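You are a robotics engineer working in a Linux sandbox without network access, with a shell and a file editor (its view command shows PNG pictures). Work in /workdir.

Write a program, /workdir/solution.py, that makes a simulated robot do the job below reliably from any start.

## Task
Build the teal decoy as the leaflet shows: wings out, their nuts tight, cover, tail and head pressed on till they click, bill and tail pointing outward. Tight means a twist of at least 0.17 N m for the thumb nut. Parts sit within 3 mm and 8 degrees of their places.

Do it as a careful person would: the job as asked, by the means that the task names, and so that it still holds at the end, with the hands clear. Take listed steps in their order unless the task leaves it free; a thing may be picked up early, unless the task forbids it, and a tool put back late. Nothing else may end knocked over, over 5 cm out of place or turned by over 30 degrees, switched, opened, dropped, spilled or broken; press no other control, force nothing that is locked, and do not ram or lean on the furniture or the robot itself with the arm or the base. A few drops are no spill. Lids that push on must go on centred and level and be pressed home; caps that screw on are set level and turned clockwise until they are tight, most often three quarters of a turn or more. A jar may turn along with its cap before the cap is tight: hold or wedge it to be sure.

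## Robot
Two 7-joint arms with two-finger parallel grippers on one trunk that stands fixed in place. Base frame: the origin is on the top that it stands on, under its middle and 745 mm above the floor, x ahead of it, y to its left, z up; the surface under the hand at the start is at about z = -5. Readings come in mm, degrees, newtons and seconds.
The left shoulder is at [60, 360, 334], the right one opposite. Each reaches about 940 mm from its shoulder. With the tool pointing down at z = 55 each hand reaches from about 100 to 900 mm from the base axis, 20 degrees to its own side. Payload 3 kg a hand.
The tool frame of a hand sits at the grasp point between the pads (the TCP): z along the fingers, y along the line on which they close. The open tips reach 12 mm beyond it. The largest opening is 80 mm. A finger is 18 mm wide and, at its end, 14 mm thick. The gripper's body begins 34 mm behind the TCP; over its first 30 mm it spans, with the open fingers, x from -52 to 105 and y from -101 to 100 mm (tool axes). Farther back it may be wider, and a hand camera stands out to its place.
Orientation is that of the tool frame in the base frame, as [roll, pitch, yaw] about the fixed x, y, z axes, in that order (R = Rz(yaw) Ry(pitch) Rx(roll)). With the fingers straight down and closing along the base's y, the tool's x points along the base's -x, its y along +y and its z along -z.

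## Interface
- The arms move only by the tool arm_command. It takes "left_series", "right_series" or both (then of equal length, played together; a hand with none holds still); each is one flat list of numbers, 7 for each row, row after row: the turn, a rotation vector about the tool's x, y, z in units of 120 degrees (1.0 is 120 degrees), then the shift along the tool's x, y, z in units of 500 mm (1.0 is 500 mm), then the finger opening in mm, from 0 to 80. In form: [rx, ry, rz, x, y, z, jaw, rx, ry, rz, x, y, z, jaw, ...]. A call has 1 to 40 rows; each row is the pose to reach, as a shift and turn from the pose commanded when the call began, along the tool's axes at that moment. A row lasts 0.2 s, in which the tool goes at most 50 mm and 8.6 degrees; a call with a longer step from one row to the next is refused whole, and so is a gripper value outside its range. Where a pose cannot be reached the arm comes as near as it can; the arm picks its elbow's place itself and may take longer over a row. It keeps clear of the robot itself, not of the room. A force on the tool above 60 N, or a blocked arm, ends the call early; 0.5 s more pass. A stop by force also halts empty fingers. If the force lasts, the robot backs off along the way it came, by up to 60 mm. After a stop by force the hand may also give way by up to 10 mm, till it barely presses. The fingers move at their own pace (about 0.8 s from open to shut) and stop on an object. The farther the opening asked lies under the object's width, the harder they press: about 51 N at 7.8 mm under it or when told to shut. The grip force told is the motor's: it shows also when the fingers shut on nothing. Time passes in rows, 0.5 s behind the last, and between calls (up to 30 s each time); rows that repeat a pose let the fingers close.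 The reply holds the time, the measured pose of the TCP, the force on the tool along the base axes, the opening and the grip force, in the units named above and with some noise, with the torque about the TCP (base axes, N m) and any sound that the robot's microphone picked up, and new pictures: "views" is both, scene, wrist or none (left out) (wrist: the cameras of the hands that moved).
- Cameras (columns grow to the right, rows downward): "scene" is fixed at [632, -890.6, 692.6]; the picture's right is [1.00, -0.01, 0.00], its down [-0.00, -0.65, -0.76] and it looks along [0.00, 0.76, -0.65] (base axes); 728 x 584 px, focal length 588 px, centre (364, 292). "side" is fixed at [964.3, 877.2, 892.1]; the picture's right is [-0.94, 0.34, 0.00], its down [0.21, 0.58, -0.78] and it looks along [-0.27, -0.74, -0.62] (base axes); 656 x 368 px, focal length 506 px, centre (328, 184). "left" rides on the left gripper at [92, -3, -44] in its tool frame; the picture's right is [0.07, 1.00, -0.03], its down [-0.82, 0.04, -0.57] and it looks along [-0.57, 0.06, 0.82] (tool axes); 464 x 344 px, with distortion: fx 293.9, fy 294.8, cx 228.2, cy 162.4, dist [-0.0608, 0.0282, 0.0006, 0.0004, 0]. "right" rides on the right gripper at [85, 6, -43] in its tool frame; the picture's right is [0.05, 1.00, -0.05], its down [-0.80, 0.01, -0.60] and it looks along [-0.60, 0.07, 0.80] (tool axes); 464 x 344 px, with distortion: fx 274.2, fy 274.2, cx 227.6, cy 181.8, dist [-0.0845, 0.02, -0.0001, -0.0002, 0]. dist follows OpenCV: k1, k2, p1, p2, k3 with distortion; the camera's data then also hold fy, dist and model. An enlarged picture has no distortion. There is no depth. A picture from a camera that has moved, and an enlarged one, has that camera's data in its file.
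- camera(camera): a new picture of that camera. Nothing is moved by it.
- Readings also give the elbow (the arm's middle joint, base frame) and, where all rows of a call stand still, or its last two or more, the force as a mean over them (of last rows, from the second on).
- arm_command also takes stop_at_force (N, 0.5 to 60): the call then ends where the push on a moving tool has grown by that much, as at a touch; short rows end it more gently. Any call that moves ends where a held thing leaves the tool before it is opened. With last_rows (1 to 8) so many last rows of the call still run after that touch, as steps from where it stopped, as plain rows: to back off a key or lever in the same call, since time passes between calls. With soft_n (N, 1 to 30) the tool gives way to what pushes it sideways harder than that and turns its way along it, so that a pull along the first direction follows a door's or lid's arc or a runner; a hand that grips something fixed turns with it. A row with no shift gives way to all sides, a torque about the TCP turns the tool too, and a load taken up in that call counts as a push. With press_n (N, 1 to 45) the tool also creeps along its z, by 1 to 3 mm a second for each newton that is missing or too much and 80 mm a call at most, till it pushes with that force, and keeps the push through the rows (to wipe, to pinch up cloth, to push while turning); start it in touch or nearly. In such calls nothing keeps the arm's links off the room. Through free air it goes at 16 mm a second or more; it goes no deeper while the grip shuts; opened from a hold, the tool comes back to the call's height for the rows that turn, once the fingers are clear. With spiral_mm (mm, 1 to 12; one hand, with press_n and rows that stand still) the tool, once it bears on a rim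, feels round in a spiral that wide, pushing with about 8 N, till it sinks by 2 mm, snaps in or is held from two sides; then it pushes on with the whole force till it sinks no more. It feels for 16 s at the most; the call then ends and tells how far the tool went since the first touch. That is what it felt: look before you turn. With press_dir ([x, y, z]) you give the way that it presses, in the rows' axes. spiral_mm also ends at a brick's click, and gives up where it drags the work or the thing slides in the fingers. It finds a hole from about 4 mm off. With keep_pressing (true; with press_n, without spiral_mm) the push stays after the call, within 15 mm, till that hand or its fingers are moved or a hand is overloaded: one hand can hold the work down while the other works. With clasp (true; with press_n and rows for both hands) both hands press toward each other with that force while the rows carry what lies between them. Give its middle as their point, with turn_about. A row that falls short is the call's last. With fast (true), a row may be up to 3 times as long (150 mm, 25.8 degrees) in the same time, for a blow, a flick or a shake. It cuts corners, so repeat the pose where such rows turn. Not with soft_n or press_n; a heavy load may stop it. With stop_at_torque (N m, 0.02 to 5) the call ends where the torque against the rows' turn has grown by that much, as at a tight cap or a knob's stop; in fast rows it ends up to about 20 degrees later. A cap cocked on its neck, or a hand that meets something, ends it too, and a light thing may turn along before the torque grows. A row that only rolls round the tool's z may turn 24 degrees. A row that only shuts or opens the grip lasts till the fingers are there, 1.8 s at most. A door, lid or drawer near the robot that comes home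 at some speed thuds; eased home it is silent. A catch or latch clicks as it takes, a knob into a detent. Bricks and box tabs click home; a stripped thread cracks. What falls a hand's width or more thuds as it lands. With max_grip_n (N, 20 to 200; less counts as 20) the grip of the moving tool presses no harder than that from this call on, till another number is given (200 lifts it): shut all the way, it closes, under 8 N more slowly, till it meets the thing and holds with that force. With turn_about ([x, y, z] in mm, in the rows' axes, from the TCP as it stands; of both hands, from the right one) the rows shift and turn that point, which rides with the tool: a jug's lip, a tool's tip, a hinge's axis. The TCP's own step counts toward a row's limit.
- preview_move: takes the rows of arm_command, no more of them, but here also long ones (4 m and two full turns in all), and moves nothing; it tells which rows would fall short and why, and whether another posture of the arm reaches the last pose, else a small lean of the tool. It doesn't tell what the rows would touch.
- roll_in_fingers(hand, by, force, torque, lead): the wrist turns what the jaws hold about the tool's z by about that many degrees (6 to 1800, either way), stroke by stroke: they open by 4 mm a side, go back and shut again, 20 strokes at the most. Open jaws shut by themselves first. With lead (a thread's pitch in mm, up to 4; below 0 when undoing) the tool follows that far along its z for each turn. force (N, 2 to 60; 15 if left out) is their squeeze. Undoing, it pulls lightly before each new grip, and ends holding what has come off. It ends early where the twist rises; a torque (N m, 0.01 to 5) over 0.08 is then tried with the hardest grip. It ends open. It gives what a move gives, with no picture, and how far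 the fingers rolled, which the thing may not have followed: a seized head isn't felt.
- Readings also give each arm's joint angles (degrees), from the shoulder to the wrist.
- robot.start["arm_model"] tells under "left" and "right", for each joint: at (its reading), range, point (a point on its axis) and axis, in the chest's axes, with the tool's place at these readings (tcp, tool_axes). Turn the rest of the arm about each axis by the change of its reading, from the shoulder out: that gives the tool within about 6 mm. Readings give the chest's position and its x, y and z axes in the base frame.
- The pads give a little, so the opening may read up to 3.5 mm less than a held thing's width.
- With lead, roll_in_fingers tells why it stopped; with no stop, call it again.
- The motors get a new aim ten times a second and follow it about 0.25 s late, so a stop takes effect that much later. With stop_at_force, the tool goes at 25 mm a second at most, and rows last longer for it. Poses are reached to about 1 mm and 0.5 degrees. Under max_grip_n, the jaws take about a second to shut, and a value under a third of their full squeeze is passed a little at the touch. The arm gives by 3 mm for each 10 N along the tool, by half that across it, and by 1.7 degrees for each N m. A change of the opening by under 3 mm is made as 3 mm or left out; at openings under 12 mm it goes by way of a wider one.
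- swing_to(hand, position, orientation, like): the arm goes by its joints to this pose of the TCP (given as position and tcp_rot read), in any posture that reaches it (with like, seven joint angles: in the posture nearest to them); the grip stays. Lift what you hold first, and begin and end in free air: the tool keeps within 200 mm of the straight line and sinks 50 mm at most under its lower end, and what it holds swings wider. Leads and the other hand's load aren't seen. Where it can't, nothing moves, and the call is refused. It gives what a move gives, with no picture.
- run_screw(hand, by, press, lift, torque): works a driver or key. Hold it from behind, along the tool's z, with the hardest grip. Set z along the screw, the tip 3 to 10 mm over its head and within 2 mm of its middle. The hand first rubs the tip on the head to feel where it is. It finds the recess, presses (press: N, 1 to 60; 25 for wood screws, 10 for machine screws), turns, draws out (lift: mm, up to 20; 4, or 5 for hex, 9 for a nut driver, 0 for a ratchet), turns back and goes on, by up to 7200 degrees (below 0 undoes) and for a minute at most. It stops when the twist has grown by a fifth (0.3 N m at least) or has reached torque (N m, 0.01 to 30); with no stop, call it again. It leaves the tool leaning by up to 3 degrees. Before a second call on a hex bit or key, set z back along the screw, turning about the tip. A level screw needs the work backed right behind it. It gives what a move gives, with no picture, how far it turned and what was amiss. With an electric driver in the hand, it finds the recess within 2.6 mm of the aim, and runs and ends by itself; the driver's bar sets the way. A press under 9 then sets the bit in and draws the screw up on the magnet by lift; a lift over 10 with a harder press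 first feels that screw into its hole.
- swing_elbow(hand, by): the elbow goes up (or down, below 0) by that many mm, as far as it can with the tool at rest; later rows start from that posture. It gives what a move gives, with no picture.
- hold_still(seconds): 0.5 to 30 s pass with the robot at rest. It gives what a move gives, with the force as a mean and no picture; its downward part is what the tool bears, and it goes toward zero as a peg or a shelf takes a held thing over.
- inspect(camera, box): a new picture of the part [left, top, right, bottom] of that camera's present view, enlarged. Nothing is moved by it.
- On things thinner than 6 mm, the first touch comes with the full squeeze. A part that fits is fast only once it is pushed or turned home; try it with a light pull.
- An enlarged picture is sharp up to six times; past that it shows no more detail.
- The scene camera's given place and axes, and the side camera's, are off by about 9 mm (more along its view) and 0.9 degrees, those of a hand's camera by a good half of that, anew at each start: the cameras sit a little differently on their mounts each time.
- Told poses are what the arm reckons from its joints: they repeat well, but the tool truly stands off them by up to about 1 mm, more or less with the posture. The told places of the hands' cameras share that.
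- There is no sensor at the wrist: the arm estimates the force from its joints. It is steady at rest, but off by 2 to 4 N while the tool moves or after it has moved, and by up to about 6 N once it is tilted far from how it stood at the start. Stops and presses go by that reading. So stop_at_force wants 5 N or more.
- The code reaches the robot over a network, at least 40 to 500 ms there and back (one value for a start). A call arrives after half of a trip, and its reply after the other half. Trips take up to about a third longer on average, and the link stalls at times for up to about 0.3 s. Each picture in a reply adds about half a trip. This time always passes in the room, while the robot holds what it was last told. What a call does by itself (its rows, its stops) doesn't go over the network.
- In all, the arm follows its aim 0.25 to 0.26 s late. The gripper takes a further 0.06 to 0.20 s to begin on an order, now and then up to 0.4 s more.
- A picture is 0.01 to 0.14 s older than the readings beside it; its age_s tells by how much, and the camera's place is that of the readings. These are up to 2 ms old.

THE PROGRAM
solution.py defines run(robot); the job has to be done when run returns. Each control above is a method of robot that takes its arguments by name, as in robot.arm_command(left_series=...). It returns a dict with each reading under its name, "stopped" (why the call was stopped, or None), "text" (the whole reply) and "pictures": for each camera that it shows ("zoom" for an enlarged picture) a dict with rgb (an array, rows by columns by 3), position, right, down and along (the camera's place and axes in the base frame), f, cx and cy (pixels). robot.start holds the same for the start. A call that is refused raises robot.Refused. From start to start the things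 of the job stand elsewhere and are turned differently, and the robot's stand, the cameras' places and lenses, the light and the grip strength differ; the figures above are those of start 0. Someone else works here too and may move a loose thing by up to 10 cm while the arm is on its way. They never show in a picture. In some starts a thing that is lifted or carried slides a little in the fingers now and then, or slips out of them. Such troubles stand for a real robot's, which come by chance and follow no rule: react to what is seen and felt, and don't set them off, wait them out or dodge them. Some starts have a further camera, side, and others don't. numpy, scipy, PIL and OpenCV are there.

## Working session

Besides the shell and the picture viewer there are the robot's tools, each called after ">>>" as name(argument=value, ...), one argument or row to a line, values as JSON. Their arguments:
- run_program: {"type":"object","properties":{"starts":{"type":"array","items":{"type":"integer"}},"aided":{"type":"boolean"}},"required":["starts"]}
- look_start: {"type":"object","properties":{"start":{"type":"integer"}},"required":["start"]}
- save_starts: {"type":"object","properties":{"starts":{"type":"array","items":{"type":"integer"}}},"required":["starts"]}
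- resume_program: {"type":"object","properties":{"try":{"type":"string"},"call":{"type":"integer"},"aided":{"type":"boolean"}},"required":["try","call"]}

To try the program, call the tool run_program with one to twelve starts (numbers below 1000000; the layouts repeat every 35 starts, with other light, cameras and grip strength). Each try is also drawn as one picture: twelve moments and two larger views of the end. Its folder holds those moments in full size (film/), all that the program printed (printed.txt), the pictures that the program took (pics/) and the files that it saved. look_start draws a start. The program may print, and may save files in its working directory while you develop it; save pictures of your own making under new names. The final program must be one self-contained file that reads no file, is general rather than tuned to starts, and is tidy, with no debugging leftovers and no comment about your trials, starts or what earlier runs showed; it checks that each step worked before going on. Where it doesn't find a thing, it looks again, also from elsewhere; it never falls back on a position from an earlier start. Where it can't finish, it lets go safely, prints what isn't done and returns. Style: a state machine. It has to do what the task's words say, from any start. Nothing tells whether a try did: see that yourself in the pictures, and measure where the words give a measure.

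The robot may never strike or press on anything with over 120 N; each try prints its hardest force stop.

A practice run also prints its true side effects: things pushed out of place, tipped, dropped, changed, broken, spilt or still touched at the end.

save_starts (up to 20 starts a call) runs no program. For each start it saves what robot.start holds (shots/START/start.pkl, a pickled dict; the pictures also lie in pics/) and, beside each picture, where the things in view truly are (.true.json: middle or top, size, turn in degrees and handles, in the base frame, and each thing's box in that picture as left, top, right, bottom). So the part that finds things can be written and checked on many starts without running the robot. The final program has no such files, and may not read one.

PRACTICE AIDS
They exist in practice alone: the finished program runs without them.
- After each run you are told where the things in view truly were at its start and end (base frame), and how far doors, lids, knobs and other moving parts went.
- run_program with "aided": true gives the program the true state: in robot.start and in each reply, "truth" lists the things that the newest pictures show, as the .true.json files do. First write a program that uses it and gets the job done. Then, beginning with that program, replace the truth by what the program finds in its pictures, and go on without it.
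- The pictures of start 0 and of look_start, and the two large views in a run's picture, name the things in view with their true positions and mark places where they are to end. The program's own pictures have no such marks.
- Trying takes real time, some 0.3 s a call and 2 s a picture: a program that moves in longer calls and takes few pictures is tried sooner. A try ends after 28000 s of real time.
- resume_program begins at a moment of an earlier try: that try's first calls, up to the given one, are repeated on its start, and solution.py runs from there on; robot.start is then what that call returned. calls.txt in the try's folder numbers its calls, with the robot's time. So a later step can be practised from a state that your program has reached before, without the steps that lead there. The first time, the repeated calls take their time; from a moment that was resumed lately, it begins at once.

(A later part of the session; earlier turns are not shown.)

```bash
cd /workdir && cat src/a_geom.py src/b_parts.py
```

```text
"""Builds the teal decoy: electronics, cover, wings, thumb nuts, tail and head, in the leaflet's order.

Every part is found by fitting its shape to the edges in the hand cameras' pictures.  A state machine
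takes each part through locate, pick, (turn over), align, seat and check.  Lengths are in mm, angles in
degrees unless said otherwise, and poses are 4 x 4 matrices in the base frame.
"""
import collections
import enum
import functools
import itertools

import cv2
import numpy as np
from scipy.optimize import least_squares
from scipy.spatial import cKDTree
from scipy.spatial.distance import cdist
from scipy.spatial.transform import Rotation

HANDS = ('left', 'right')
SIDE = {'left': 1, 'right': -1}
X, Y, Z = np.eye(3)


# ---------------------------------------------------------------- poses

def unit(v):
    v = np.asarray(v, float)
    return v / np.maximum(np.linalg.norm(v, axis=-1, keepdims=True), 1e-12)


def frame(position=(0, 0, 0), axes=None):
    T = np.eye(4)
    T[:3, 3] = position
    if axes is not None:
        T[:3, :3] = axes
    return T


def shift(x=0.0, y=0.0, z=0.0):
    return frame((x, y, z))


def spin(radians):
    return cv2.Rodrigues(np.asarray(radians, float))[0]


def turn(axis, degrees):
    return frame(axes=spin(np.radians(degrees) * np.asarray(axis)))


def invert(T):
    return frame(-T[:3, :3].T @ T[:3, 3], T[:3, :3].T)


def carry(T, points):
    return np.asarray(points, float) @ T[:3, :3].T + T[:3, 3]


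def rotvec(R):
    return Rotation.from_matrix(R[:3, :3]).as_rotvec()


def nudge(T, twist):
    """Shifts a pose and turns it (radians) about its own origin, both along the base axes."""
    return frame(T[:3, 3] + twist[:3], spin(twist[3:]) @ T[:3, :3])


def twist_between(A, B):
    return np.r_[B[:3, 3] - A[:3, 3], rotvec(B[:3, :3] @ A[:3, :3].T)]


def gap(A, B):
    """Distance and angle between two poses."""
    twist = twist_between(A, B)
    return np.linalg.norm(twist[:3]), np.degrees(np.linalg.norm(twist[3:]))


def heading(v):
    return np.degrees(np.arctan2(v[1], v[0]))


def lean(v):
    """Angle of a unit vector from straight up."""
    return np.degrees(np.arccos(np.clip(v[2], -1, 1)))


def wrap(degrees, period=360):
    return (degrees + period / 2) % period - period / 2


def spread(xy, z, tilt, yaw):
    """Standard deviations of a twist."""
    return np.r_[xy, xy, z, np.radians([tilt, tilt, yaw])]


# ---------------------------------------------------------------- shapes

SOFT = 0.1   # weight of a rounded edge, whose place in a picture depends on the light
# For each tint, the mix of red, green and blue that it has more of than what lies around it.
CONTRAST = {'black': (-1, 0, 0.65), 'ink': (-1, -1, -1), 'red': (0.7, -1, 0), 'blue': (-1, 0, 0.7),
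            'green': (-1, 0.7, 0), 'label': (0, 1, 0)}


class Solid:
    """A convex solid lofted through rings that run counter-clockwise, seen from the last one."""

    def __init__(self, rings, tint=None, soft_rings=(), soft_ribs=(), weight=1.0, seamless=()):
        self.rings, self.tint, self.weight = np.asarray(rings, float), tint, weight
        self.soft, self.seamless = (list(soft_rings), list(soft_ribs)), list(seamless)
        V = self.rings
        W = np.roll(V, -1, 1)
        side = unit(np.cross(W[1:] - V[:-1], V[1:] - W[:-1]))
        cap = np.broadcast_to(unit(np.cross(V, W).sum((0, 1))), V[:1].shape)
        faces = np.concatenate([-cap, side, cap])
        hoops = np.stack([V, W, faces[:-1], faces[1:]], 2)
        hoops[self.seamless, :, 1] = V[self.seamless]
        ribs = np.stack([V[:-1], V[1:], np.roll(side, 1, 1), side], 2)
        creases = [((e[:, :, 2] * e[:, :, 3]).sum(-1) < 0.8).astype(float) for e in (hoops, ribs)]
        creases[0][self.soft[0]] = SOFT
        creases[1][:, self.soft[1]] = SOFT
        self.edges = np.concatenate([hoops.reshape(-1, 4, 3), ribs.reshape(-1, 4, 3)])
        self.creases = np.concatenate([c.ravel() for c in creases])
        self.outward = np.zeros((len(self.edges), 3))
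        self.normals = np.vstack([side.reshape(-1, 3), -cap[0, :1], cap[0, :1]])
        corners = V.reshape(-1, 3)
        self.offsets = (corners @ self.normals.T).max(0)
        self.middle = (corners.min(0) + corners.max(0)) / 2
        self.radius = np.linalg.norm(corners - self.middle, axis=1).max()

    def moved(self, T):
        return Solid(carry(T, self.rings), self.tint, *self.soft, self.weight, self.seamless)

    def hides(self, points, eye, margin=-0.12):
        """Which of the points lie in or behind the solid, grown by the margin."""
        rays = unit(eye - points)
        hidden = np.zeros(len(points), bool)
        near = np.linalg.norm(np.cross(self.middle - points, rays), axis=1) < self.radius + 2 * abs(margin)
        room = self.offsets + margin - points[near] @ self.normals.T
        rate = rays[near] @ self.normals.T + 1e-12
        steps = room / rate
        hidden[near] = np.where(rate < 0, steps, 0).max(1) < np.where(rate > 0, steps, 1e9).min(1)
        return hidden

    def skin(self, spacing):
        """Points spread over the surface."""
        V = np.concatenate([self.rings, self.rings[:, :1]], 1)
        bottom, top = (np.broadcast_to(self.rings[k].mean(0), V[:1].shape) for k in (0, -1))
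        V = np.concatenate([bottom, V, top])
        for _ in range(2):
            counts = np.ceil(np.linalg.norm(np.diff(V, axis=0), axis=2).max(1) / (0.6 * spacing))
            V = np.concatenate([np.linspace(a, b, int(n) + 1) for a, b, n in zip(V, V[1:], counts)])
            V = V.transpose(1, 0, 2)
        points = V.reshape(-1, 3)
        points = points[np.argsort(-np.linalg.norm(points - self.middle, axis=1))]
        return points[np.unique(np.floor(points / spacing), axis=0, return_index=True)[1]]


class Mark:
    """A printed line or the lip of a hole, seen from the side that its normal points to."""

    def __init__(self, points, normal, closed=True, weight=1.0, tint=None):
        self.points, self.normal = np.asarray(points, float), unit(normal)
        self.closed, self.weight, self.tint = closed, weight, tint
        a, b = self.points, np.roll(self.points, -1, 0)
        n = np.broadcast_to(self.normal, a.shape)
        self.edges = np.stack([a, b, n, n], 1)[:None if closed else -1]
        self.creases = np.ones(len(self.edges))
        outward = np.cross(b - a, n)
        self.outward = (outward * np.sign((outward * (a - a.mean(0))).sum()))[:len(self.edges)] * closed

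    def moved(self, T):
        return Mark(carry(T, self.points), self.normal @ T[:3, :3].T, self.closed, self.weight, self.tint)


class Shape:
    """A thing made of solids and marks."""

    def __init__(self, pieces):
        self.pieces = pieces
        self.solids = [p for p in pieces if isinstance(p, Solid)]
        self.edges = np.concatenate([p.edges for p in pieces])
        self.creases = np.concatenate([p.creases for p in pieces])
        self.weights = np.concatenate([np.full(len(p.edges), p.weight) for p in pieces])
        self.outward = np.concatenate([p.outward for p in pieces])
        self.contrast = np.concatenate([np.tile(CONTRAST.get(p.tint, (0, 0, 0)), (len(p.edges), 1)) for p in pieces])
        self.pale = all(s.tint == 'grey' for s in self.solids)
        self.corners = np.concatenate([s.rings.reshape(-1, 3) for s in self.solids])
        self.low, self.high = self.corners.min(0), self.corners.max(0)
        self.middle = (self.low + self.high) / 2
        self.radius = np.linalg.norm(self.corners - self.middle, axis=1).max()
        self.skins = {}

    def moved(self, T):
        return Shape([p.moved(T) for p in self.pieces])

    def scaled(self, factor):
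        return self.moved(np.diag([factor, factor, factor, 1]))

    def skin(self, spacing=4.0):
        if spacing not in self.skins:
            self.skins[spacing] = np.concatenate([s.skin(spacing) for s in self.solids])
        return self.skins[spacing]

    def hides(self, points, eye, margin=-0.12):
        return np.any([s.hides(points, eye, margin) for s in self.solids], axis=0)

    def outline(self, eye, count):
        """Samples of the edges seen from the eye: edge numbers, fractions along them, weights, ways out."""
        a, b, n0, n1 = self.edges.transpose(1, 0, 2)
        sight = unit(eye - (a + b) / 2)
        f0, f1 = (n0 * sight).sum(1), (n1 * sight).sum(1)
        weights = self.weights * np.where(f0 * f1 < 0, 1, self.creases * (np.minimum(f0, f1) > 0.12))
        lengths = np.linalg.norm(np.cross(b - a, sight), axis=1) * weights ** 0.25
        ends = np.cumsum(lengths)
        along = (np.arange(count) + 0.5) / count * ends[-1]
        index = np.searchsorted(ends, along)
        fraction = 1 - (ends[index] - along) / lengths[index]
        seen = ~self.hides(self.on_edges(index, fraction), eye)
        outward = self.outward + (f0 * f1 < 0)[:, None] * (n0 * abs(f1)[:, None] + n1 * abs(f0)[:, None])
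        return index[seen], fraction[seen], weights[index[seen]], outward[index[seen]]

    def on_edges(self, index, fraction):
        a, b = self.edges[index, 0], self.edges[index, 1]
        return a + fraction[:, None] * (b - a)


def circle(radius, z=0.0, sides=32):
    a = np.arange(sides) * 2 * np.pi / sides
    return np.c_[radius * np.cos(a), radius * np.sin(a), np.full(sides, z)]


def rectangle(x0, x1, y0, y1, z=0.0):
    return np.array([[x0, y0, z], [x1, y0, z], [x1, y1, z], [x0, y1, z]], float)


def block(x0, x1, y0, y1, z0, z1, tint=None, weight=1.0):
    return Solid([rectangle(x0, x1, y0, y1, z) for z in (z0, z1)], tint, weight=weight)


def lathe(profile, tint=None, weight=1.0, seamless=()):
    return Solid([circle(r, z) for r, z in profile], tint, weight=weight, seamless=seamless)


def ellipsoid(radii, tint=None, weight=1.0):
    rings = np.array([circle(np.cos(a), np.sin(a), 28) for a in np.radians(np.linspace(-84, 84, 15))])
    return Solid(rings * radii, tint, weight=weight)


def rounded_box(dx, dy, z0, z1, r, tint=None, flat_foot=False, weight=1.0):
    a = np.radians(np.arange(4)[:, None] * 90 + np.linspace(0, 90, 5)).ravel()
    hubs = np.repeat([[1, 1], [-1, 1], [-1, -1], [1, -1]], 5, 0) * [dx / 2 - r, dy / 2 - r]
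    arc = np.radians([0, 22.5, 45, 67.5, 88])
    foot = [(r, z0)] if flat_foot else [(r * np.cos(e), z0 + r - r * np.sin(e)) for e in arc[::-1]]
    profile = foot + [(r * np.cos(e), z1 - r + r * np.sin(e)) for e in arc]
    rings = [np.c_[hubs + w * np.c_[np.cos(a), np.sin(a)], np.full(20, z)] for w, z in profile]
    return Solid(rings, tint, [-3] if flat_foot else [2, -3], [2, 7, 12, 17], weight)


# ---------------------------------------------------------------- the kit, at its nominal size

DECK = 64.0                  # height of the body's deck; the body's frame lies on it, with x toward the tail
POST_X, POST_Y, PEG_X = -8.62, 43.3, 85.65
POCKETS = {'battery': (-43.08, -12.61, 14.28), 'motor': (-6.1, 21.53, 16.66), 'receiver': (29.45, 43.57, 12.83)}
PITCH = 1.0                  # of the studs' thread
SNUG, TIGHT = 0.08, 0.17     # twists of a nut, in N m
BOARD = 12.0                 # thickness of the boards that parts may lie on


def body_shape():
    a = np.arange(48) * 2 * np.pi / 48
    oval = np.c_[np.cos(a), np.sin(a)]
    oval = np.sign(oval) * abs(oval) ** 0.8 * [135, 65.5]
    girths = (0.869, -DECK), (0.963, -52), (1, -33.6), (0.978, -15), (0.886, 0)
    pieces = [Solid([np.c_[oval * k - [0.94, 0], np.full(48, z)] for k, z in girths], soft_rings=[-1], weight=0.1)]
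    pieces += [Mark(rectangle(x0, x1, -y, y), Z, tint='black') for x0, x1, y in POCKETS.values()]
    post = [rounded_box(27.08, 23.31, 0, 7.67, 2.57, 'black', flat_foot=True),
            rounded_box(10.07, 10.07, 7.67, 19.28, 0.8, flat_foot=True, weight=0.3),
            lathe([(2.76, 19.28), (2.76, 31.2), (1.76, 32.4)], weight=0.3)]
    for side, peg in ((-1, 8.57), (1, 5.66)):
        pieces += [rounded_box(97.18, 2.82, 0, 4.43, 0.8, 'black', flat_foot=True).moved(shift(y=side * 20.24)),
                   rounded_box(2.82, 43.3, 0, 4.43, 0.8, 'black', flat_foot=True).moved(shift(side * 47.18)),
                   lathe([(peg, 0), (peg, 9.8), (peg - 1.37, 11.37)], 'black').moved(shift(side * PEG_X))]
        pieces += [piece.moved(shift(POST_X, side * POST_Y)) for piece in post]
    return Shape(pieces)


def leaflet_shape(margin=0):
    return Shape([block(-305, -8, -210 - margin, 210 + margin, 0, 1, 'label').moved(turn(Y, 60))])


def box_shape(dx, dy, height, tint):
    x, y = dx / 2, dy / 2
    label = Mark(rectangle(1.9 - x, x - 1.9, height - 22.7, height - 12.05, y + 0.22)[:, [0, 2, 1]], Y, tint='label')
    line = Mark(rectangle(1 - y, y - 1, height - 8.85, height - 7.65, x + 0.1)[:, [2, 0, 1]], X, tint='ink')
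    return Shape([rounded_box(dx, dy, 0, height, 1.5, tint)]
                 + [mark.moved(turn(Z, a)) for mark in (label, line) for a in (0, 180)])


def cover_shape():
    shell = rounded_box(103.8, 49.95, 0, 23.15, 8.62, flat_foot=True)
    return Shape([Solid(shell.rings), Mark(rectangle(-48.9, 48.9, -22, 22), -Z, weight=0.3)])


def wing_shape(side):
    blade = np.array([[-15.93, 12.42], [-25.51, 44.89], [-25.33, 77.01], [-8.22, 129.64], [12.93, 156.08],
                      [31.91, 121.6], [40.4, 82.36], [38.6, 33.72], [17.64, 11.77]])[::-side] * [1, side]
    near, far = side * 26.03, side * 80.97
    return Shape([rounded_box(26.77, 24.52, 0, 13.61, 1.41),
                  Solid([np.c_[blade, np.full(9, z)] for z in (6.75, 8.25)]),
                  Mark(rectangle(-5.33, 5.33, -5.33, 5.33, 13.61), Z, tint='ink'),
                  Mark(rectangle(-5.33, 5.33, -5.33, 5.33), -Z, tint='ink', weight=0.3),
                  Mark(rectangle(11.04, 34.85, near, far, 8.25), Z, tint='green'),
                  Mark(rectangle(11.04, 4.7, near, far, 8.25), Z, closed=False)])


def nut_shape():
    return Shape([lathe([(12.08, 4.8), (12.08, 14.45)]), lathe([(8.21, 0), (8.21, 4.8)]),
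                  Mark(circle(3.17, 14.45), Z, tint='ink'), Mark(circle(4.19), -Z)])


def tail_shape():
    half = np.array([[7.78, 11.01], [40.22, 21.06], [54.84, 11.5]])
    fan = np.vstack([half * [1, -1], [62.23, 0], half[::-1]])
    return Shape([lathe([(15.33, 0), (15.33, 15.57), (13.78, 17.32)]),
                  Solid([np.c_[fan, z + 0.311 * fan[:, 0]] for z in (8.42, 9.92)])])


def head_shape():
    pieces = [lathe([(20.12, 0), (17.64, 6)], seamless=[1]), lathe([(17.64, 6), (16.26, 14.14)], seamless=[0, 1]),
              lathe([(16.26, 14.14), (16.39, 34)]), Mark(circle(10.32), -Z, tint='ink'),
              ellipsoid([26.73, 18.18, 20.14]).moved(shift(-2.87, 0, 42.28)),
              ellipsoid([4.23, 8.03, 22.49], 'ink').moved(shift(-38.65, 0, 33.63) @ turn(Y, 76.11))]
    for side in (1, -1):
        patch = shift(5.82, side * 14.3, 45.67) @ turn(Z, -side * 8.84) @ turn(Y, 93.99)
        pieces += [ellipsoid([2.73] * 3, 'ink').moved(shift(-11.4, side * 15.59, 47.18)),
                   ellipsoid([6.34, 3.76, 12.56], 'green').moved(patch)]
    return Shape(pieces)


class Grasp:
    """A pose of the tool in a part's frame; firm says that the part can be put in place from it."""

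    def __init__(self, pose, width, cost, firm):
        self.pose, self.width, self.cost, self.firm = pose, width, cost, firm


def pinch(point, closing, width, firm=False, cost=0.0):
    """Where the pads may bite on a part and along which line; the fingers may come from any side of it."""
    closing = spin(np.radians(closing) * Z) @ X if np.isscalar(closing) else closing
    approach = -Z if abs(closing[2]) < 0.5 else Y
    return frame(point, np.c_[np.cross(closing, approach), closing, approach]), width, firm, cost


class Part:
    """One part of the kit: what it is like, where it belongs and where it is now.

    place is its origin on the body and turns are the yaws that fit there; depth is how far it sinks from
    the first touch; fastening is 'rest', 'click' or 'screw'; ups are its axes that may point up as it
    lies, and odd_ups those that may after a fall; twins are the turns about its middle that leave it
    looking much the same.
    """

    def __init__(self, name, shape, scale, place, turns, depth, fastening, pinches, colour, ups, odd_ups, twins=()):
        self.name, self.shape, self.depth, self.fastening = name, shape.scaled(scale), depth * scale, fastening
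        self.goals = [frame(np.multiply(place, scale)) @ turn(Z, a) for a in turns]
        self.colour, self.ups, self.any_ups = colour, unit(ups), unit(ups + odd_ups)
        self.twins = [frame(self.shape.middle) @ T @ frame(-self.shape.middle) for T in (np.eye(4), *twins)]
        self.grasps = [grasp for T, width, firm, cost in pinches
                       for grasp in self.grasps_about(frame(T[:3, 3] * scale, T[:3, :3]), width * scale, firm, cost)]
        self.pose, self.mounted = None, False
        self.fast = fastening == 'rest'   # whether it needs no more pressing or turning

    def squared(self, pose):
        """The same pose; a nut on its rim is turned about its axis so that one of its pinches is level."""
        on_rim = self.fastening == 'screw' and abs(pose[2, 2]) < 0.98
        return pose @ turn(Z, heading(pose[2]) + 90) if on_rim else pose

    def releases(self, grasp):
        """How the hand may stand to the part once it has put it down: a nut that is let go askew falls flat."""
        slips = (-30, 30) if self.fastening == 'screw' else ()
        return [grasp] + [Grasp(grasp.pose @ shift(z=7) @ turn(Y, a) @ shift(z=-7), grasp.width, 3, False) for a in slips]

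    def grasps_about(self, bite, width, firm, cost):
        for angle in (*range(-180, 180, 15), -5, 5):
            T = bite @ turn(Y, angle) @ shift(z=-7)
            x, y, z = carry(invert(T), self.shape.skin(1.5)).T
            between = y[(abs(x) < 9.5) & (z > -6) & (z < 12.5)]
            if len(between) == 0 or abs(np.ptp(between) - width) > 5:
                continue
            T = T @ shift(y=(between.min() + between.max()) / 2)
            for pose in (T, T @ turn(Z, 180)):
                if box_distance(hand_boxes(width + 7, swept=True), carry(invert(pose), self.shape.skin())) > 0.5:
                    yield Grasp(pose, np.ptp(between), cost, firm and abs(angle) <= 30)


def kit(scale):
    """The parts in the order of the leaflet's steps."""
    parts = []
    for name, dx, dy, height, colour in (('battery', 29.78, 27.82, 55.96, 'red'), ('motor', 26.9, 32.65, 44.2, 'grey'),
                                         ('receiver', 13.45, 24.98, 34.59, 'blue')):
        depth = height - 17.1
        pinches = [pinch((0, 0, z), axis, width, z > height - 5, cost) for z in (height - 3, height / 2, 9)
                   for axis, width, cost in ((Y, dy, 0), (X, dx, 0.3))]
        pinches += [pinch((0, 0, height / 2), Z, height, cost=1)]
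        parts.append(Part(name, box_shape(dx, dy, height, colour), scale, (np.mean(POCKETS[name][:2]), 0, -depth),
                          (0, 180), depth, 'rest', pinches, colour, [Z, X, Y], [X + Z / 3, Y + Z / 3, X + Y],
                          [turn(X, 180), turn(Z, 90), turn(Z, 90) @ turn(X, 180)]))
    pinches = [pinch((x, 0, 10), Y, 50, abs(x) < 25, abs(x) / 30) for x in (-30, -18, 0, 18, 30)]
    pinches += [pinch((x, y, 11.6), Z, 23.2, cost=2) for x in (-30, 30) for y in (-12, 12)]
    parts.append(Part('cover', cover_shape(), scale, (0, 0, 0), (0, 180), 4.4, 'click', pinches, 'brown', [Z],
                      [-Z, Y, Z + Y / 4], [turn(X, 180)]))
    for side, name in ((1, 'right wing'), (-1, 'left wing')):
        pinches = [pinch((0, 0, z), X, 26.8, z > 5, cost) for z, cost in ((4, 0), (8, 0), (11, 0.7), (13, 2))]
        pinches += [pinch((x, 0, 14.1), Y, 24.5, cost=2 + abs(x) / 5) for x in (-5, 0, 5)]
        pinches += [pinch((x, side * y, 7.5), Z, 1.5) for x, y in ((-10, 65), (25, 85))]
        parts.append(Part(name, wing_shape(side), scale, (POST_X, side * POST_Y, 7.67), (0,), 11.6, 'rest', pinches,
                          'brown', [Z, Z + 0.3 * Y, Z - 0.3 * Y], [-Z, Z + 0.3 * X, Z - 0.3 * X]))
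    pinches = [pinch((0, 0, z), a, 24.2, z > 10) for a in range(0, 180, 30) for z in (11.5, 7)]
    for side, name in ((1, 'right nut'), (-1, 'left nut')):
        parts.append(Part(name, nut_shape(), scale, (POST_X, side * POST_Y, 21.28), range(0, 360, 30), 11.1, 'screw',
                          pinches, 'brass', [Z, X], [X + 0.8 * Z], [turn(X, 180)]))
    pinches = [pinch((0, 0, z), 90 + a, 30.7, z > 6, abs(a) / 20 + abs(z - 9) / 5)
               for z, a in ((9, 0), (9, 20), (9, -20), (12.5, 0), (5.5, 0))]
    pinches += [pinch((x, y, 9.2 + 0.311 * x), unit([-0.311, 0, 1]), 1.5, cost=1) for x, y in ((52, 0), (47, 6), (47, -6))]
    pinches += [pinch((0, 0, 8.7), Z, 17.3, cost=1)]
    parts.append(Part('tail', tail_shape(), scale, (PEG_X, 0, 0), (0,), 11.4, 'click', pinches, 'black', [Z],
                      [X / 6 - Z, X / 7 + Y, X / 7 - Y, Z - 0.6 * X]))
    pinches = [pinch((-2.9, 0, 39), Y, 36.5, True), pinch((-2.9, 0, 31), Z, 62.4, cost=3)]
    pinches += [pinch((0, 0, 15), a, 35) for a in range(0, 180, 15)]
    parts.append(Part('head', head_shape(), scale, (-PEG_X, 0, 0), (0,), 11.4, 'click', pinches, 'rust',
                      [Z] + [(0, y, z) for y in (1, -1) for z in (0.25, -0.07, -0.5)],
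                      [-X, 0.6 * Y - X, -0.6 * Y - X, X / 4 + Y, X / 4 - Y, 0.7 * X + Z]))
    return parts
```

```bash
cd /workdir && cat src/c_vision.py src/d_arms.py
```

```text
# ---------------------------------------------------------------- fitting shapes to pictures

GLARE = 245   # brightness from which on the edges of a pale thing are lost against the table


class View:
    """An enlarged (so undistorted) picture; mount corrects the pose that its camera reports."""

    def __init__(self, picture, mount, blockers=()):
        self.rgb, self.mount, self.blockers = picture['rgb'], mount, list(blockers)
        self.told = camera_pose(picture)
        self.f, self.centre = picture['f'], np.array([picture['cx'], picture['cy']]) - 0.5
        self.size = np.array(self.rgb.shape[1::-1])
        self.smooth = cv2.GaussianBlur(self.rgb.astype(np.float32), (0, 0), 0.9)

    @property
    def pose(self):
        return self.told @ self.mount

    def project(self, points):
        local = carry(invert(self.pose), points)
        return self.f * local[..., :2] / np.maximum(local[..., 2:], 1) + self.centre

    def holds(self, pixels, border=3):
        return ((pixels > border) & (pixels < self.size - 1 - border)).all(-1)

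    def shows(self, points, blockers=()):
        seen = self.holds(self.project(points))
        for shape, T in self.blockers + list(blockers):
            back = invert(T)
            seen &= ~shape.hides(carry(back, points), carry(back, self.pose[:3, 3]), 0.8)
        return seen


def camera_pose(picture):
    axes = np.array([picture['right'], picture['down'], picture['along']]).T
    return frame(picture['position'], Rotation.from_matrix(axes).as_matrix())


def read(image, pixels):
    where = np.ascontiguousarray(pixels, np.float32)
    return cv2.remap(image, where, None, cv2.INTER_LINEAR, borderMode=cv2.BORDER_REPLICATE)


class Match:
    """For samples of a shape's outline, the picture's edges that run alike within reach (mm)."""

    def __init__(self, shape, T, view, reach, blockers=(), count=260):
        self.view = view
        camera = view.pose
        index, fraction, weights, outward = shape.outline(carry(invert(T), camera[:3, 3]), count)
        points = carry(T, shape.on_edges(index, fraction))
        seen = view.shows(points, blockers)
        self.share = seen.mean() if len(seen) else 0.0
        self.index, self.fraction, self.weights = index[seen], fraction[seen], weights[seen]
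        self.points = points = points[seen]
        if len(points) == 0:
            return
        self.pixels = view.project(points)
        tangent = unit(view.project(carry(T, shape.on_edges(self.index, self.fraction + 0.01))) - self.pixels)
        self.across = across = tangent @ [[0, 1], [-1, 0]]
        local = carry(invert(camera), points)
        self.pixel = np.median(local[:, 2]) / view.f
        self.normals = np.c_[across, -(across * local[:, :2]).sum(1) / local[:, 2]] @ camera[:3, :3].T
        half = int(np.ceil(reach / self.pixel)) + 3
        steps = np.arange(-half, half + 1)
        where = self.pixels[:, None] + steps[:, None] * across[:, None]
        lanes = np.array([read(view.smooth, where + t * tangent[:, None]) for t in (-3, -1.5, 0, 1.5, 3)])
        profile = np.average(lanes, 0, (1, 2, 2, 2, 1))
        self.weights = self.weights * np.where(shape.pale & (profile[:, half].min(1) > GLARE), 0.1, 1)
        rise = np.gradient(profile, axis=1)
        steep, stray = (rise ** 2).sum(-1), (((lanes[-1] - lanes[0]) / 6) ** 2).sum(-1)
        inside = shape.contrast[self.index] * np.sign((outward[seen] @ T[:3, :3].T * self.normals).sum(1))[:, None]
        fitting = np.where((rise * inside[:, None]).sum(-1) > 0, 0.3, 1)
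        slope = np.sqrt(steep)
        before, here, after = slope[:, :-2], slope[:, 1:-1], slope[:, 2:]
        floor = 1.6 + 0.012 * profile.mean(-1)
        strength = (steep / (steep + floor ** 2) * (0.7 + 0.3 * slope / (slope + 8))
                    * (steep / (steep + stray + 1e-6)) ** 6 * fitting * view.holds(where, 1))[:, 1:-1]
        strength = strength * ((here >= before) & (here > after))
        place = steps[1:-1] + 0.5 * (after - before) / np.maximum(2 * here - before - after, 1e-6)
        strongest = np.argsort(-strength, axis=1)[:, :min(6, half)]
        self.strengths = np.take_along_axis(strength, strongest, 1)
        self.offsets = np.clip(np.take_along_axis(place, strongest, 1), -half, half) * local[:, 2:] / view.f

    def slope_of(self, origin):
        """How the samples move across their edges with a twist about the origin."""
        return np.c_[self.normals, np.cross(self.points - origin, self.normals)]

    def support(self, moved=0.0, within=0.3):
        width = np.hypot(within, self.pixel) * np.where(self.weights < 0.5, 2, 1)
        miss = (self.offsets - np.reshape(moved, (-1, 1))) / width[:, None]
        return (self.strengths * np.exp(-0.5 * miss ** 2)).max(1)


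def agree(matches, J, sigma, drift, reach, search):
    """The step of the unknowns that lays most samples on edges, given their spread and drift so far."""
    columns = min(m.offsets.shape[1] for m in matches)
    offsets = np.vstack([m.offsets[:, :columns] for m in matches])
    strengths = np.vstack([m.strengths[:, :columns] for m in matches])
    weights = np.concatenate([m.weights for m in matches])
    pixel = np.concatenate([np.full(len(m.points), m.pixel) for m in matches])

    def settle(step, widths):
        for width in widths:
            width = np.hypot(width, 0.7 * pixel)
            miss = offsets - (J @ step)[:, None]
            odds = strengths ** 2 * np.exp(-0.5 * (miss / width[:, None]) ** 2)
            total = odds.sum(1)
            trust = weights * odds.max(1) / (odds.max(1) + 0.15) / (3 * width ** 2)
            goal = (odds * offsets).sum(1) / (total + 1e-9)
            step = np.linalg.solve(J.T * trust @ J + np.diag(sigma ** -2.0),
                                   J.T @ (trust * goal) - drift / sigma ** 2)
        merit = (np.sqrt(weights) * odds.max(1)).sum() - (((step + drift) / sigma) ** 2).sum()
        return merit, step

    widths = reach * np.array([0.5, 0.35, 0.25, 0.18, 0.12, 0.08, 0.08])
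    results = [settle(np.zeros(len(sigma)), widths), settle(np.zeros(len(sigma)), widths[3:])]
    if search:
        scatter = np.linalg.inv(J.T @ J / len(J) / (0.3 * reach) ** 2 + np.diag(sigma ** -2.0))
        trials = np.random.default_rng(0).standard_normal((1500, len(sigma))) @ np.linalg.cholesky(scatter).T
        grid = np.linspace(-1.5 * reach, 1.5 * reach, 49)
        table = (strengths[:, None] * np.exp(-0.5 * ((offsets[:, None] - grid[:, None]) / (0.12 * reach)) ** 2)).max(2)
        cells = np.clip(np.rint(trials @ J.T / (grid[1] - grid[0])).astype(int) + 24, 0, 48)
        merits = table[np.arange(len(J)), cells] @ np.sqrt(weights)
        results += [settle(trials[k], widths[3:]) for k in np.argsort(-merits)[:6]]
    return max(results, key=lambda r: r[0])[1]


ARM_ERROR = spread(0.35, 0.35, 0.06, 0.06)


def fit(shape, guess, views, sigma, reach=6.0, blockers=(), slack=1.0, mount_sigma=None, count=260):
    """Lays a shape on the pictures' edges; gives its pose, the share of its outline found, and its scale.

    Each picture may be off by the arm's error (times slack).  With mount_sigma the cameras' mounts are
    corrected in place and the shape's scale is found too.
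    """
    centre = frame(shape.middle)
    start = guess @ centre
    T, scale, sized = start, 1.0, shape
    mounts = list({id(v.mount): v.mount for v in views}.values()) if mount_sigma is not None else []
    stations = list({tuple(np.round(v.told[:3, 3] / 4)) for v in views})
    slack = slack if len(stations) > 1 else 1e-3
    reaches = [reach, max(reach / 2, 2.0), 2.0, 1.5] if reach > 2 else [reach, 1.5]
    for k, reach in enumerate(reaches):
        pose = T @ frame(-sized.middle)
        matches = [Match(sized, pose, v, reach + slack, blockers, count) for v in views]
        matches = [m for m in matches if len(m.points) > 8]
        if not matches:
            return guess, 0.0, 1.0
        blocks = []
        for m in matches:
            camera = m.view.pose
            of_camera = -m.slope_of(camera[:3, 3])
            of_mount = np.c_[of_camera[:, :3] @ camera[:3, :3], of_camera[:, 3:] @ camera[:3, :3]]
            station = tuple(np.round(m.view.told[:3, 3] / 4))
            blocks.append(np.hstack([m.slope_of(T[:3, 3]), (m.normals * (m.points - T[:3, 3])).sum(1)[:, None]]
                                    + [of_mount * (m.view.mount is mount) for mount in mounts]
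                                    + [of_camera * (station == s) for s in stations]))
        sigmas = np.r_[sigma, 0.03 if mounts else 1e-6, np.ravel([mount_sigma] * len(mounts)),
                       np.tile(slack * ARM_ERROR, len(stations))]
        drift = np.r_[twist_between(start, T), scale - 1, np.ravel([twist_between(np.eye(4), m) for m in mounts]),
                      np.zeros(6 * len(stations))]
        step = agree(matches, np.vstack(blocks), sigmas, drift, reach, search=reach > 2)
        T = nudge(T, step[:6])
        for j, mount in enumerate(mounts):
            mount[:] = mount @ nudge(np.eye(4), step[7 + 6 * j:13 + 6 * j])
        if mounts:
            scale *= 1 + step[6]
            sized = shape.scaled(scale)
    found = np.concatenate([m.support(J @ step) for m, J in zip(matches, blocks)])
    weights = np.sqrt(np.concatenate([m.weights for m in matches]))
    return T @ frame(-sized.middle), found @ weights / (weights.sum() + 3), scale


def best(fits):
    return max(fits, key=lambda found: found[1])


def fit_part(part, guess, views, blockers, count=260):
    """The best fit of a loose part, among the ways round that look alike, and its merit."""
    for sigma, reach in ((spread(4, 4, 6, 6), 8), (spread(2, 2, 3, 3), 3)):
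        fits = [fit(part.shape, guess @ twin, views, sigma, reach, blockers, count=count) for twin in part.twins]
        guess, merit, _ = best(fits)
    return part.squared(guess), merit


def calibrate(shape, guess, views):
    """Finds the cameras' mounts (in place) from pictures of a level thing; gives its pose, merit and scale."""
    mounts = list({id(v.mount): v.mount for v in views}.values())
    mount_sigma = spread(5, 10, 0.6, 0.6)
    keys = np.array([[60, 0, 0], [-60, 0, 0], [0, 40, 10], [0, -40, 10]])
    fits = [fit(shape, guess, [v], spread(6, 6, 0.5, 1.5), reach=14)[0] for v in views]
    fits = [fit(shape, T, [v], spread(8, 8, 0.5, 1), reach=4) for v, T in zip(views, fits)]
    seen = [(v, v.project(carry(T, keys)), merit) for v, (T, merit, _) in zip(views, fits)]
    sigma = np.r_[spread(20, 20, 0.01, 5), 0.03, np.tile(mount_sigma, len(mounts))]

    def misses(x):
        for mount, twist in zip(mounts, x[7:].reshape(-1, 6)):
            mount[:] = nudge(np.eye(4), twist)
        points = carry(nudge(guess, x[:6]), keys * (1 + x[6]))
        return np.r_[np.ravel([(v.project(points) - pixels) * 1000 / v.f * merit for v, pixels, merit in seen]),
                     x / sigma]

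    x = least_squares(misses, np.zeros(len(sigma)), x_scale=sigma, loss='soft_l1').x
    misses(x)
    T, merit, scale = fit(shape.scaled(1 + x[6]), nudge(guess, x[:6]), views, spread(2, 2, 0.01, 1), reach=2,
                          mount_sigma=mount_sigma)
    return T, merit, scale * (1 + x[6])


# ---------------------------------------------------------------- the arms

class Trouble(Exception):
    """A step did not come out as it should."""


PALM = np.array([[(-24, -105, -110), (24, 105, -31)], [(-35, -105, -110), (35, 105, -82)],
                 [(-56, -25, -83), (-20, 25, -35)], [(20, -14, -98), (90, 14, -52)],
                 [(62, -30, -80), (122, 30, -26)], [(-50, -50, -260), (50, 50, -100)],
                 [(20, 20, -145), (85, 85, -95)]], float)
TIP = 12.0
FINGER = np.array([[(-9, 0, -6), (9, 14, TIP)], [(-10.5, 2, -14), (10.5, 20, -6)], [(-10.5, 9, -34), (10.5, 26, -14)]])
BALL = ellipsoid([1, 1, 1]).skin(0.3)
REST = np.array([0, 0, 0, 110, 0, 70, -45.0])
ROW_MM, ROW_DEGREES = 44, 7.4
STROKE = 45   # degrees through which a nut is twisted with the full grip
GIVE = np.array([0.18, 0.18, 0.35])   # mm for each newton on the tool


def hand_boxes(opening, shut=None, swept=False):
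    """Boxes in the tool frame that hold the hand as it closes from opening to shut; swept, also its way in."""
    finger = FINGER + np.outer([opening if shut is None else shut, opening], Y) / 2
    boxes = np.concatenate([PALM, finger, np.sort(finger * [1, -1, 1], axis=1)])
    boxes[:, 0, 2] -= 70 * swept
    return boxes


def box_distance(boxes, points, cap=40.0):
    """Least distance between any of the boxes and any of the points, or the cap if that is less."""
    points = points[((points > boxes[:, 0].min(0) - cap) & (points < boxes[:, 1].max(0) + cap)).all(1)]
    beyond = np.maximum(np.maximum(boxes[:, 0] - points[:, None], points[:, None] - boxes[:, 1]), 0)
    return np.sqrt(np.einsum('ijk,ijk->ij', beyond, beyond).min(initial=cap ** 2))


@functools.lru_cache(maxsize=None)
def hand_shape(opening):
    return Shape([block(*box.T.ravel()) for box in hand_boxes(opening)])


def line(start, end, step=ROW_MM, eased=True):
    """Poses along the straight way to the end, at most a step apart."""
    distance, angle = gap(start, end)
    count = int(max(distance / step, angle / ROW_DEGREES) * (np.pi / 2 if eased else 1)) + 1
    shares = np.arange(1, count + 1) / count
    twist = twist_between(start, end)
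    return [nudge(start, s * twist) for s in (np.sin(shares * np.pi / 2) ** 2 if eased else shares)]


class Arm:
    """One arm with its hand and camera.  Both arms share the latest readings."""

    def __init__(self, robot, name, readings):
        self.robot, self.name, self.readings = robot, name, readings
        model = readings['arm_model'][name]
        chest = frame(readings['chest position'], np.transpose(readings['chest axes']))
        self.axes, self.points = unit(np.array(model['axis']) @ chest[:3, :3].T), carry(chest, model['point'])
        self.at, self.limits = np.array(model['at']), np.transpose(model['range'])
        self.tool = chest @ frame(model['tcp'], Rotation.from_matrix(np.transpose(model['tool_axes'])).as_matrix())
        self.lens = robot.camera(camera=name)['pictures'][name]
        self.camera = invert(self.pose) @ camera_pose(self.lens)
        self.mount = np.eye(4)
        self.jaw = min(self.width, 80.0)
        self.part, self.grasp = None, None
        self.heard = ''

    @property
    def pose(self):
        angles = self.readings[self.name + '_tcp_rot']
        return frame(self.readings[self.name + '_position'], Rotation.from_euler('xyz', angles, degrees=True).as_matrix())

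    @property
    def joints(self):
        return np.array(self.readings[self.name + '_joint angles'])

    @property
    def width(self):
        return self.readings[self.name + '_width']

    @property
    def force(self):
        return np.array(self.readings[self.name + '_ft_force'])

    @property
    def torque(self):
        return np.array(self.readings[self.name + '_wrist_torque'])

    def forward(self, joints):
        """For rows of joint angles: the tool's poses, and the joints' axes and points."""
        T = np.tile(np.eye(4), (len(joints), 1, 1))
        axes, points = [], []
        for axis, point, angles in zip(self.axes, self.points, np.radians(joints - self.at).T):
            axes.append(T[:, :3, :3] @ axis)
            points.append(T[:, :3, :3] @ point + T[:, :3, 3])
            T[:, :3, :3] = T[:, :3, :3] @ Rotation.from_rotvec(np.outer(angles, axis)).as_matrix()
            T[:, :3, 3] = points[-1] - T[:, :3, :3] @ point
        return T @ self.tool, np.stack(axes, 1), np.stack(points, 1)

    def solve(self, poses):
        """Joint angles, elbow up, for each pose, and their strain, which is infinite out of reach."""
        poses = np.asarray(poses)
        joints = np.tile(REST, (len(poses), 1))
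        low, high = self.limits
        for k in range(24):
            T, axes, points = self.forward(joints)
            miss = np.c_[(poses[:, :3, 3] - T[:, :3, 3]) / 400, poses[:, :3, 2] - T[:, :3, 2]]
            J = np.concatenate([np.cross(axes, T[:, None, :3, 3] - points) / 400, np.cross(axes, T[:, None, :3, 2])], 2)
            pull = 0.05 * 0.7 ** k * np.array([0.15, 0.01, 1, 0.01, 0.15, 0.05, 1])
            slope = (J @ miss[:, :, None])[:, :, 0] - pull * np.radians(joints - REST)
            step = np.degrees(np.linalg.solve(J @ J.transpose(0, 2, 1) + np.diag(2 * pull), slope[:, :, None]))[:, :, 0]
            joints = np.clip(joints + step / np.maximum(abs(step).max(1, keepdims=True) / 20, 1), low, high)
        roll = np.degrees(np.arctan2(*[(poses[:, :3, 0] * T[:, :3, k]).sum(1) for k in (1, 0)]))
        middle = (low + high) / 2
        joints[:, 6] = middle[6] + wrap(joints[:, 6] + roll * np.sign(self.axes[6] @ self.tool[:3, 2]) - middle[6])
        spare = np.c_[np.minimum(joints - low, high - joints), 3 * (joints[:, 3] - 32)]
        spare[:, 3] *= 2
        reached = (np.linalg.norm(miss, axis=1) < 0.004) & (spare.min(1) > 14)
        strain = ((20 / np.maximum(spare, 1)) ** 2).sum(1) + (joints[:, 2] / 60) ** 2 + (joints[:, 4] / 120) ** 2
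        return joints, np.where(reached, strain, np.inf)

    def links(self, joints):
        """Middles and radii of balls that hold the arm from the shoulder to the wrist."""
        _, (axes,), (points,) = self.forward(joints[None])
        shoulder, elbow, wrist = points[[0, 3, 5]]
        middles = np.vstack([np.linspace(shoulder, elbow, 4)[1:], np.linspace(elbow, wrist, 5)[1:4],
                             wrist + np.outer([-45, 45], axes[5])])
        return middles, np.array([90, 100, 100, 90, 85, 95, 70, 70])

    def boxes(self):
        """Boxes in the tool frame that hold the hand and its load."""
        boxes = hand_boxes(max(self.width, self.jaw), self.width if self.part else min(self.width, self.jaw))
        for solid in self.part.shape.solids if self.part else ():
            corners = carry(invert(self.grasp.pose), solid.rings.reshape(-1, 3))
            boxes = np.concatenate([boxes, [(corners.min(0), corners.max(0))]])
        return boxes

    def skin(self, pose=None, joints=None):
        """Points on the hand and the arm, as they stand or in another posture."""
        middles, radii = self.links(self.joints if joints is None else joints)
        hand = carry(self.pose if pose is None else pose, hand_shape(round(self.width)).skin(10))
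        return np.vstack([hand, (middles[:, None] + radii[:, None, None] * BALL).reshape(-1, 3)])

    def call(self, control, **arguments):
        reply = getattr(self.robot, control)(**arguments)
        self.readings.update(reply)
        self.heard += reply.get('heard') or ''
        self.confirm_hold()
        return reply

    def confirm_hold(self):
        stop = self.readings.get('stopped') or ''
        told = 'left the tool' in stop and f'{self.name} hand' in stop
        if self.part and (told or self.width < self.grasp.width / 2 - 1):
            part, self.part = self.part, None
            part.pose, part.mounted = None, False
            raise Trouble(f'the {part.name} slipped out of the {self.name} hand')

    def rows(self, poses):
        steps = [invert(self.pose) @ T for T in poses]
        numbers = [np.r_[np.degrees(rotvec(T)) / 120, T[:3, 3] / 500, self.jaw] for T in steps]
        return {self.name + '_series': np.ravel(numbers).tolist()}

    def follow(self, poses, **options):
        """Plays the poses as rows, in as many calls as they need; gives the last reply."""
        while True:
            count = next((k for k, T in enumerate(poses[:40]) if gap(self.pose, T)[1] > 160), 40)
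            reply = self.call('arm_command', **self.rows(poses[:count]), **options)
            poses = poses[count:]
            if reply['stopped'] or not poses:
                return reply
            poses = line(self.pose, poses[0], eased=False) + poses[1:]

    def glide(self, target):
        """A straight move through free air."""
        self.sweep(line(self.pose, target))

    def sweep(self, poses):
        reply = self.follow(poses)
        if reply['stopped']:
            raise Trouble(f'the {self.name} arm was stopped: {reply["stopped"]}')

    def feel(self, target, force=8.0, step=2.0):
        """A slow straight move that ends at a touch; gives how far it stayed short of the target."""
        way = unit(target[:3, 3] - self.pose[:3, 3])
        self.follow(line(self.pose, target, step, eased=False), stop_at_force=force)
        return (target[:3, 3] - self.pose[:3, 3]) @ way

    def push(self, newtons, tare, over=None):
        """One step toward a push straight down; the tool gives way to the side unless it is to stay over a pose."""
        step = (self.force - tare - newtons * Z) * GIVE
        if over is not None:
            step[:2] += 0.8 * (over - self.pose)[:2, 3]
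        self.follow([frame(share * np.clip(step, -3.5, 3.5)) @ self.pose for share in (0.5, 1)])

    def roll(self, degrees, squeeze, torque):
        """Turns a nut clockwise in the fingers; gives the degrees rolled and whether the twist reached the torque."""
        reply = self.call('roll_in_fingers', hand=self.name, by=degrees, force=squeeze, torque=torque, lead=PITCH)
        self.jaw = self.width
        return reply['fingers rolled'], 'rose to the torque' in (reply['stopped'] or '')

    def grip(self, opening):
        self.jaw = float(np.clip(opening, 0, 80))
        self.follow([self.pose] * 3)

    def vantage(self, point, distance, bearing, slant):
        """The tool's pose for a look at the point along a bearing, slanted from straight down."""
        camera = frame(point) @ turn(Z, bearing) @ turn(Y, -slant) @ frame(axes=np.c_[Y, X, -Z]) @ shift(z=-distance)
        return camera @ invert(self.camera)

    def box_round(self, points):
        """The part of this camera's view that holds the points."""
        local = carry(invert(self.pose @ self.camera @ self.mount), points)
        rays = np.clip(local[:, :2] / np.maximum(local[:, 2:], 5), -1, 1)
        rays *= 1 + self.lens['dist'][0] * (rays ** 2).sum(1, keepdims=True)
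        pixels = rays * self.lens['f'] + [self.lens['cx'], self.lens['cy']]
        return np.array([pixels.min(0), pixels.max(0)]) / self.lens['rgb'].shape[1::-1]

    def picture(self, box=((0, 0), (1, 1))):
        """An enlarged picture; the box's corners are given as shares of the view."""
        low, high = np.clip(box, 0, 1)
        half = np.maximum(high - low, 0.15) / 2
        middle = np.clip((low + high) / 2, half, 1 - half)
        corners = np.array([middle - half, middle + half]) * (np.array(self.lens['rgb'].shape[1::-1]) - 1)
        return self.robot.inspect(camera=self.name, box=[int(v) for v in corners.ravel()])['pictures']['zoom']
```

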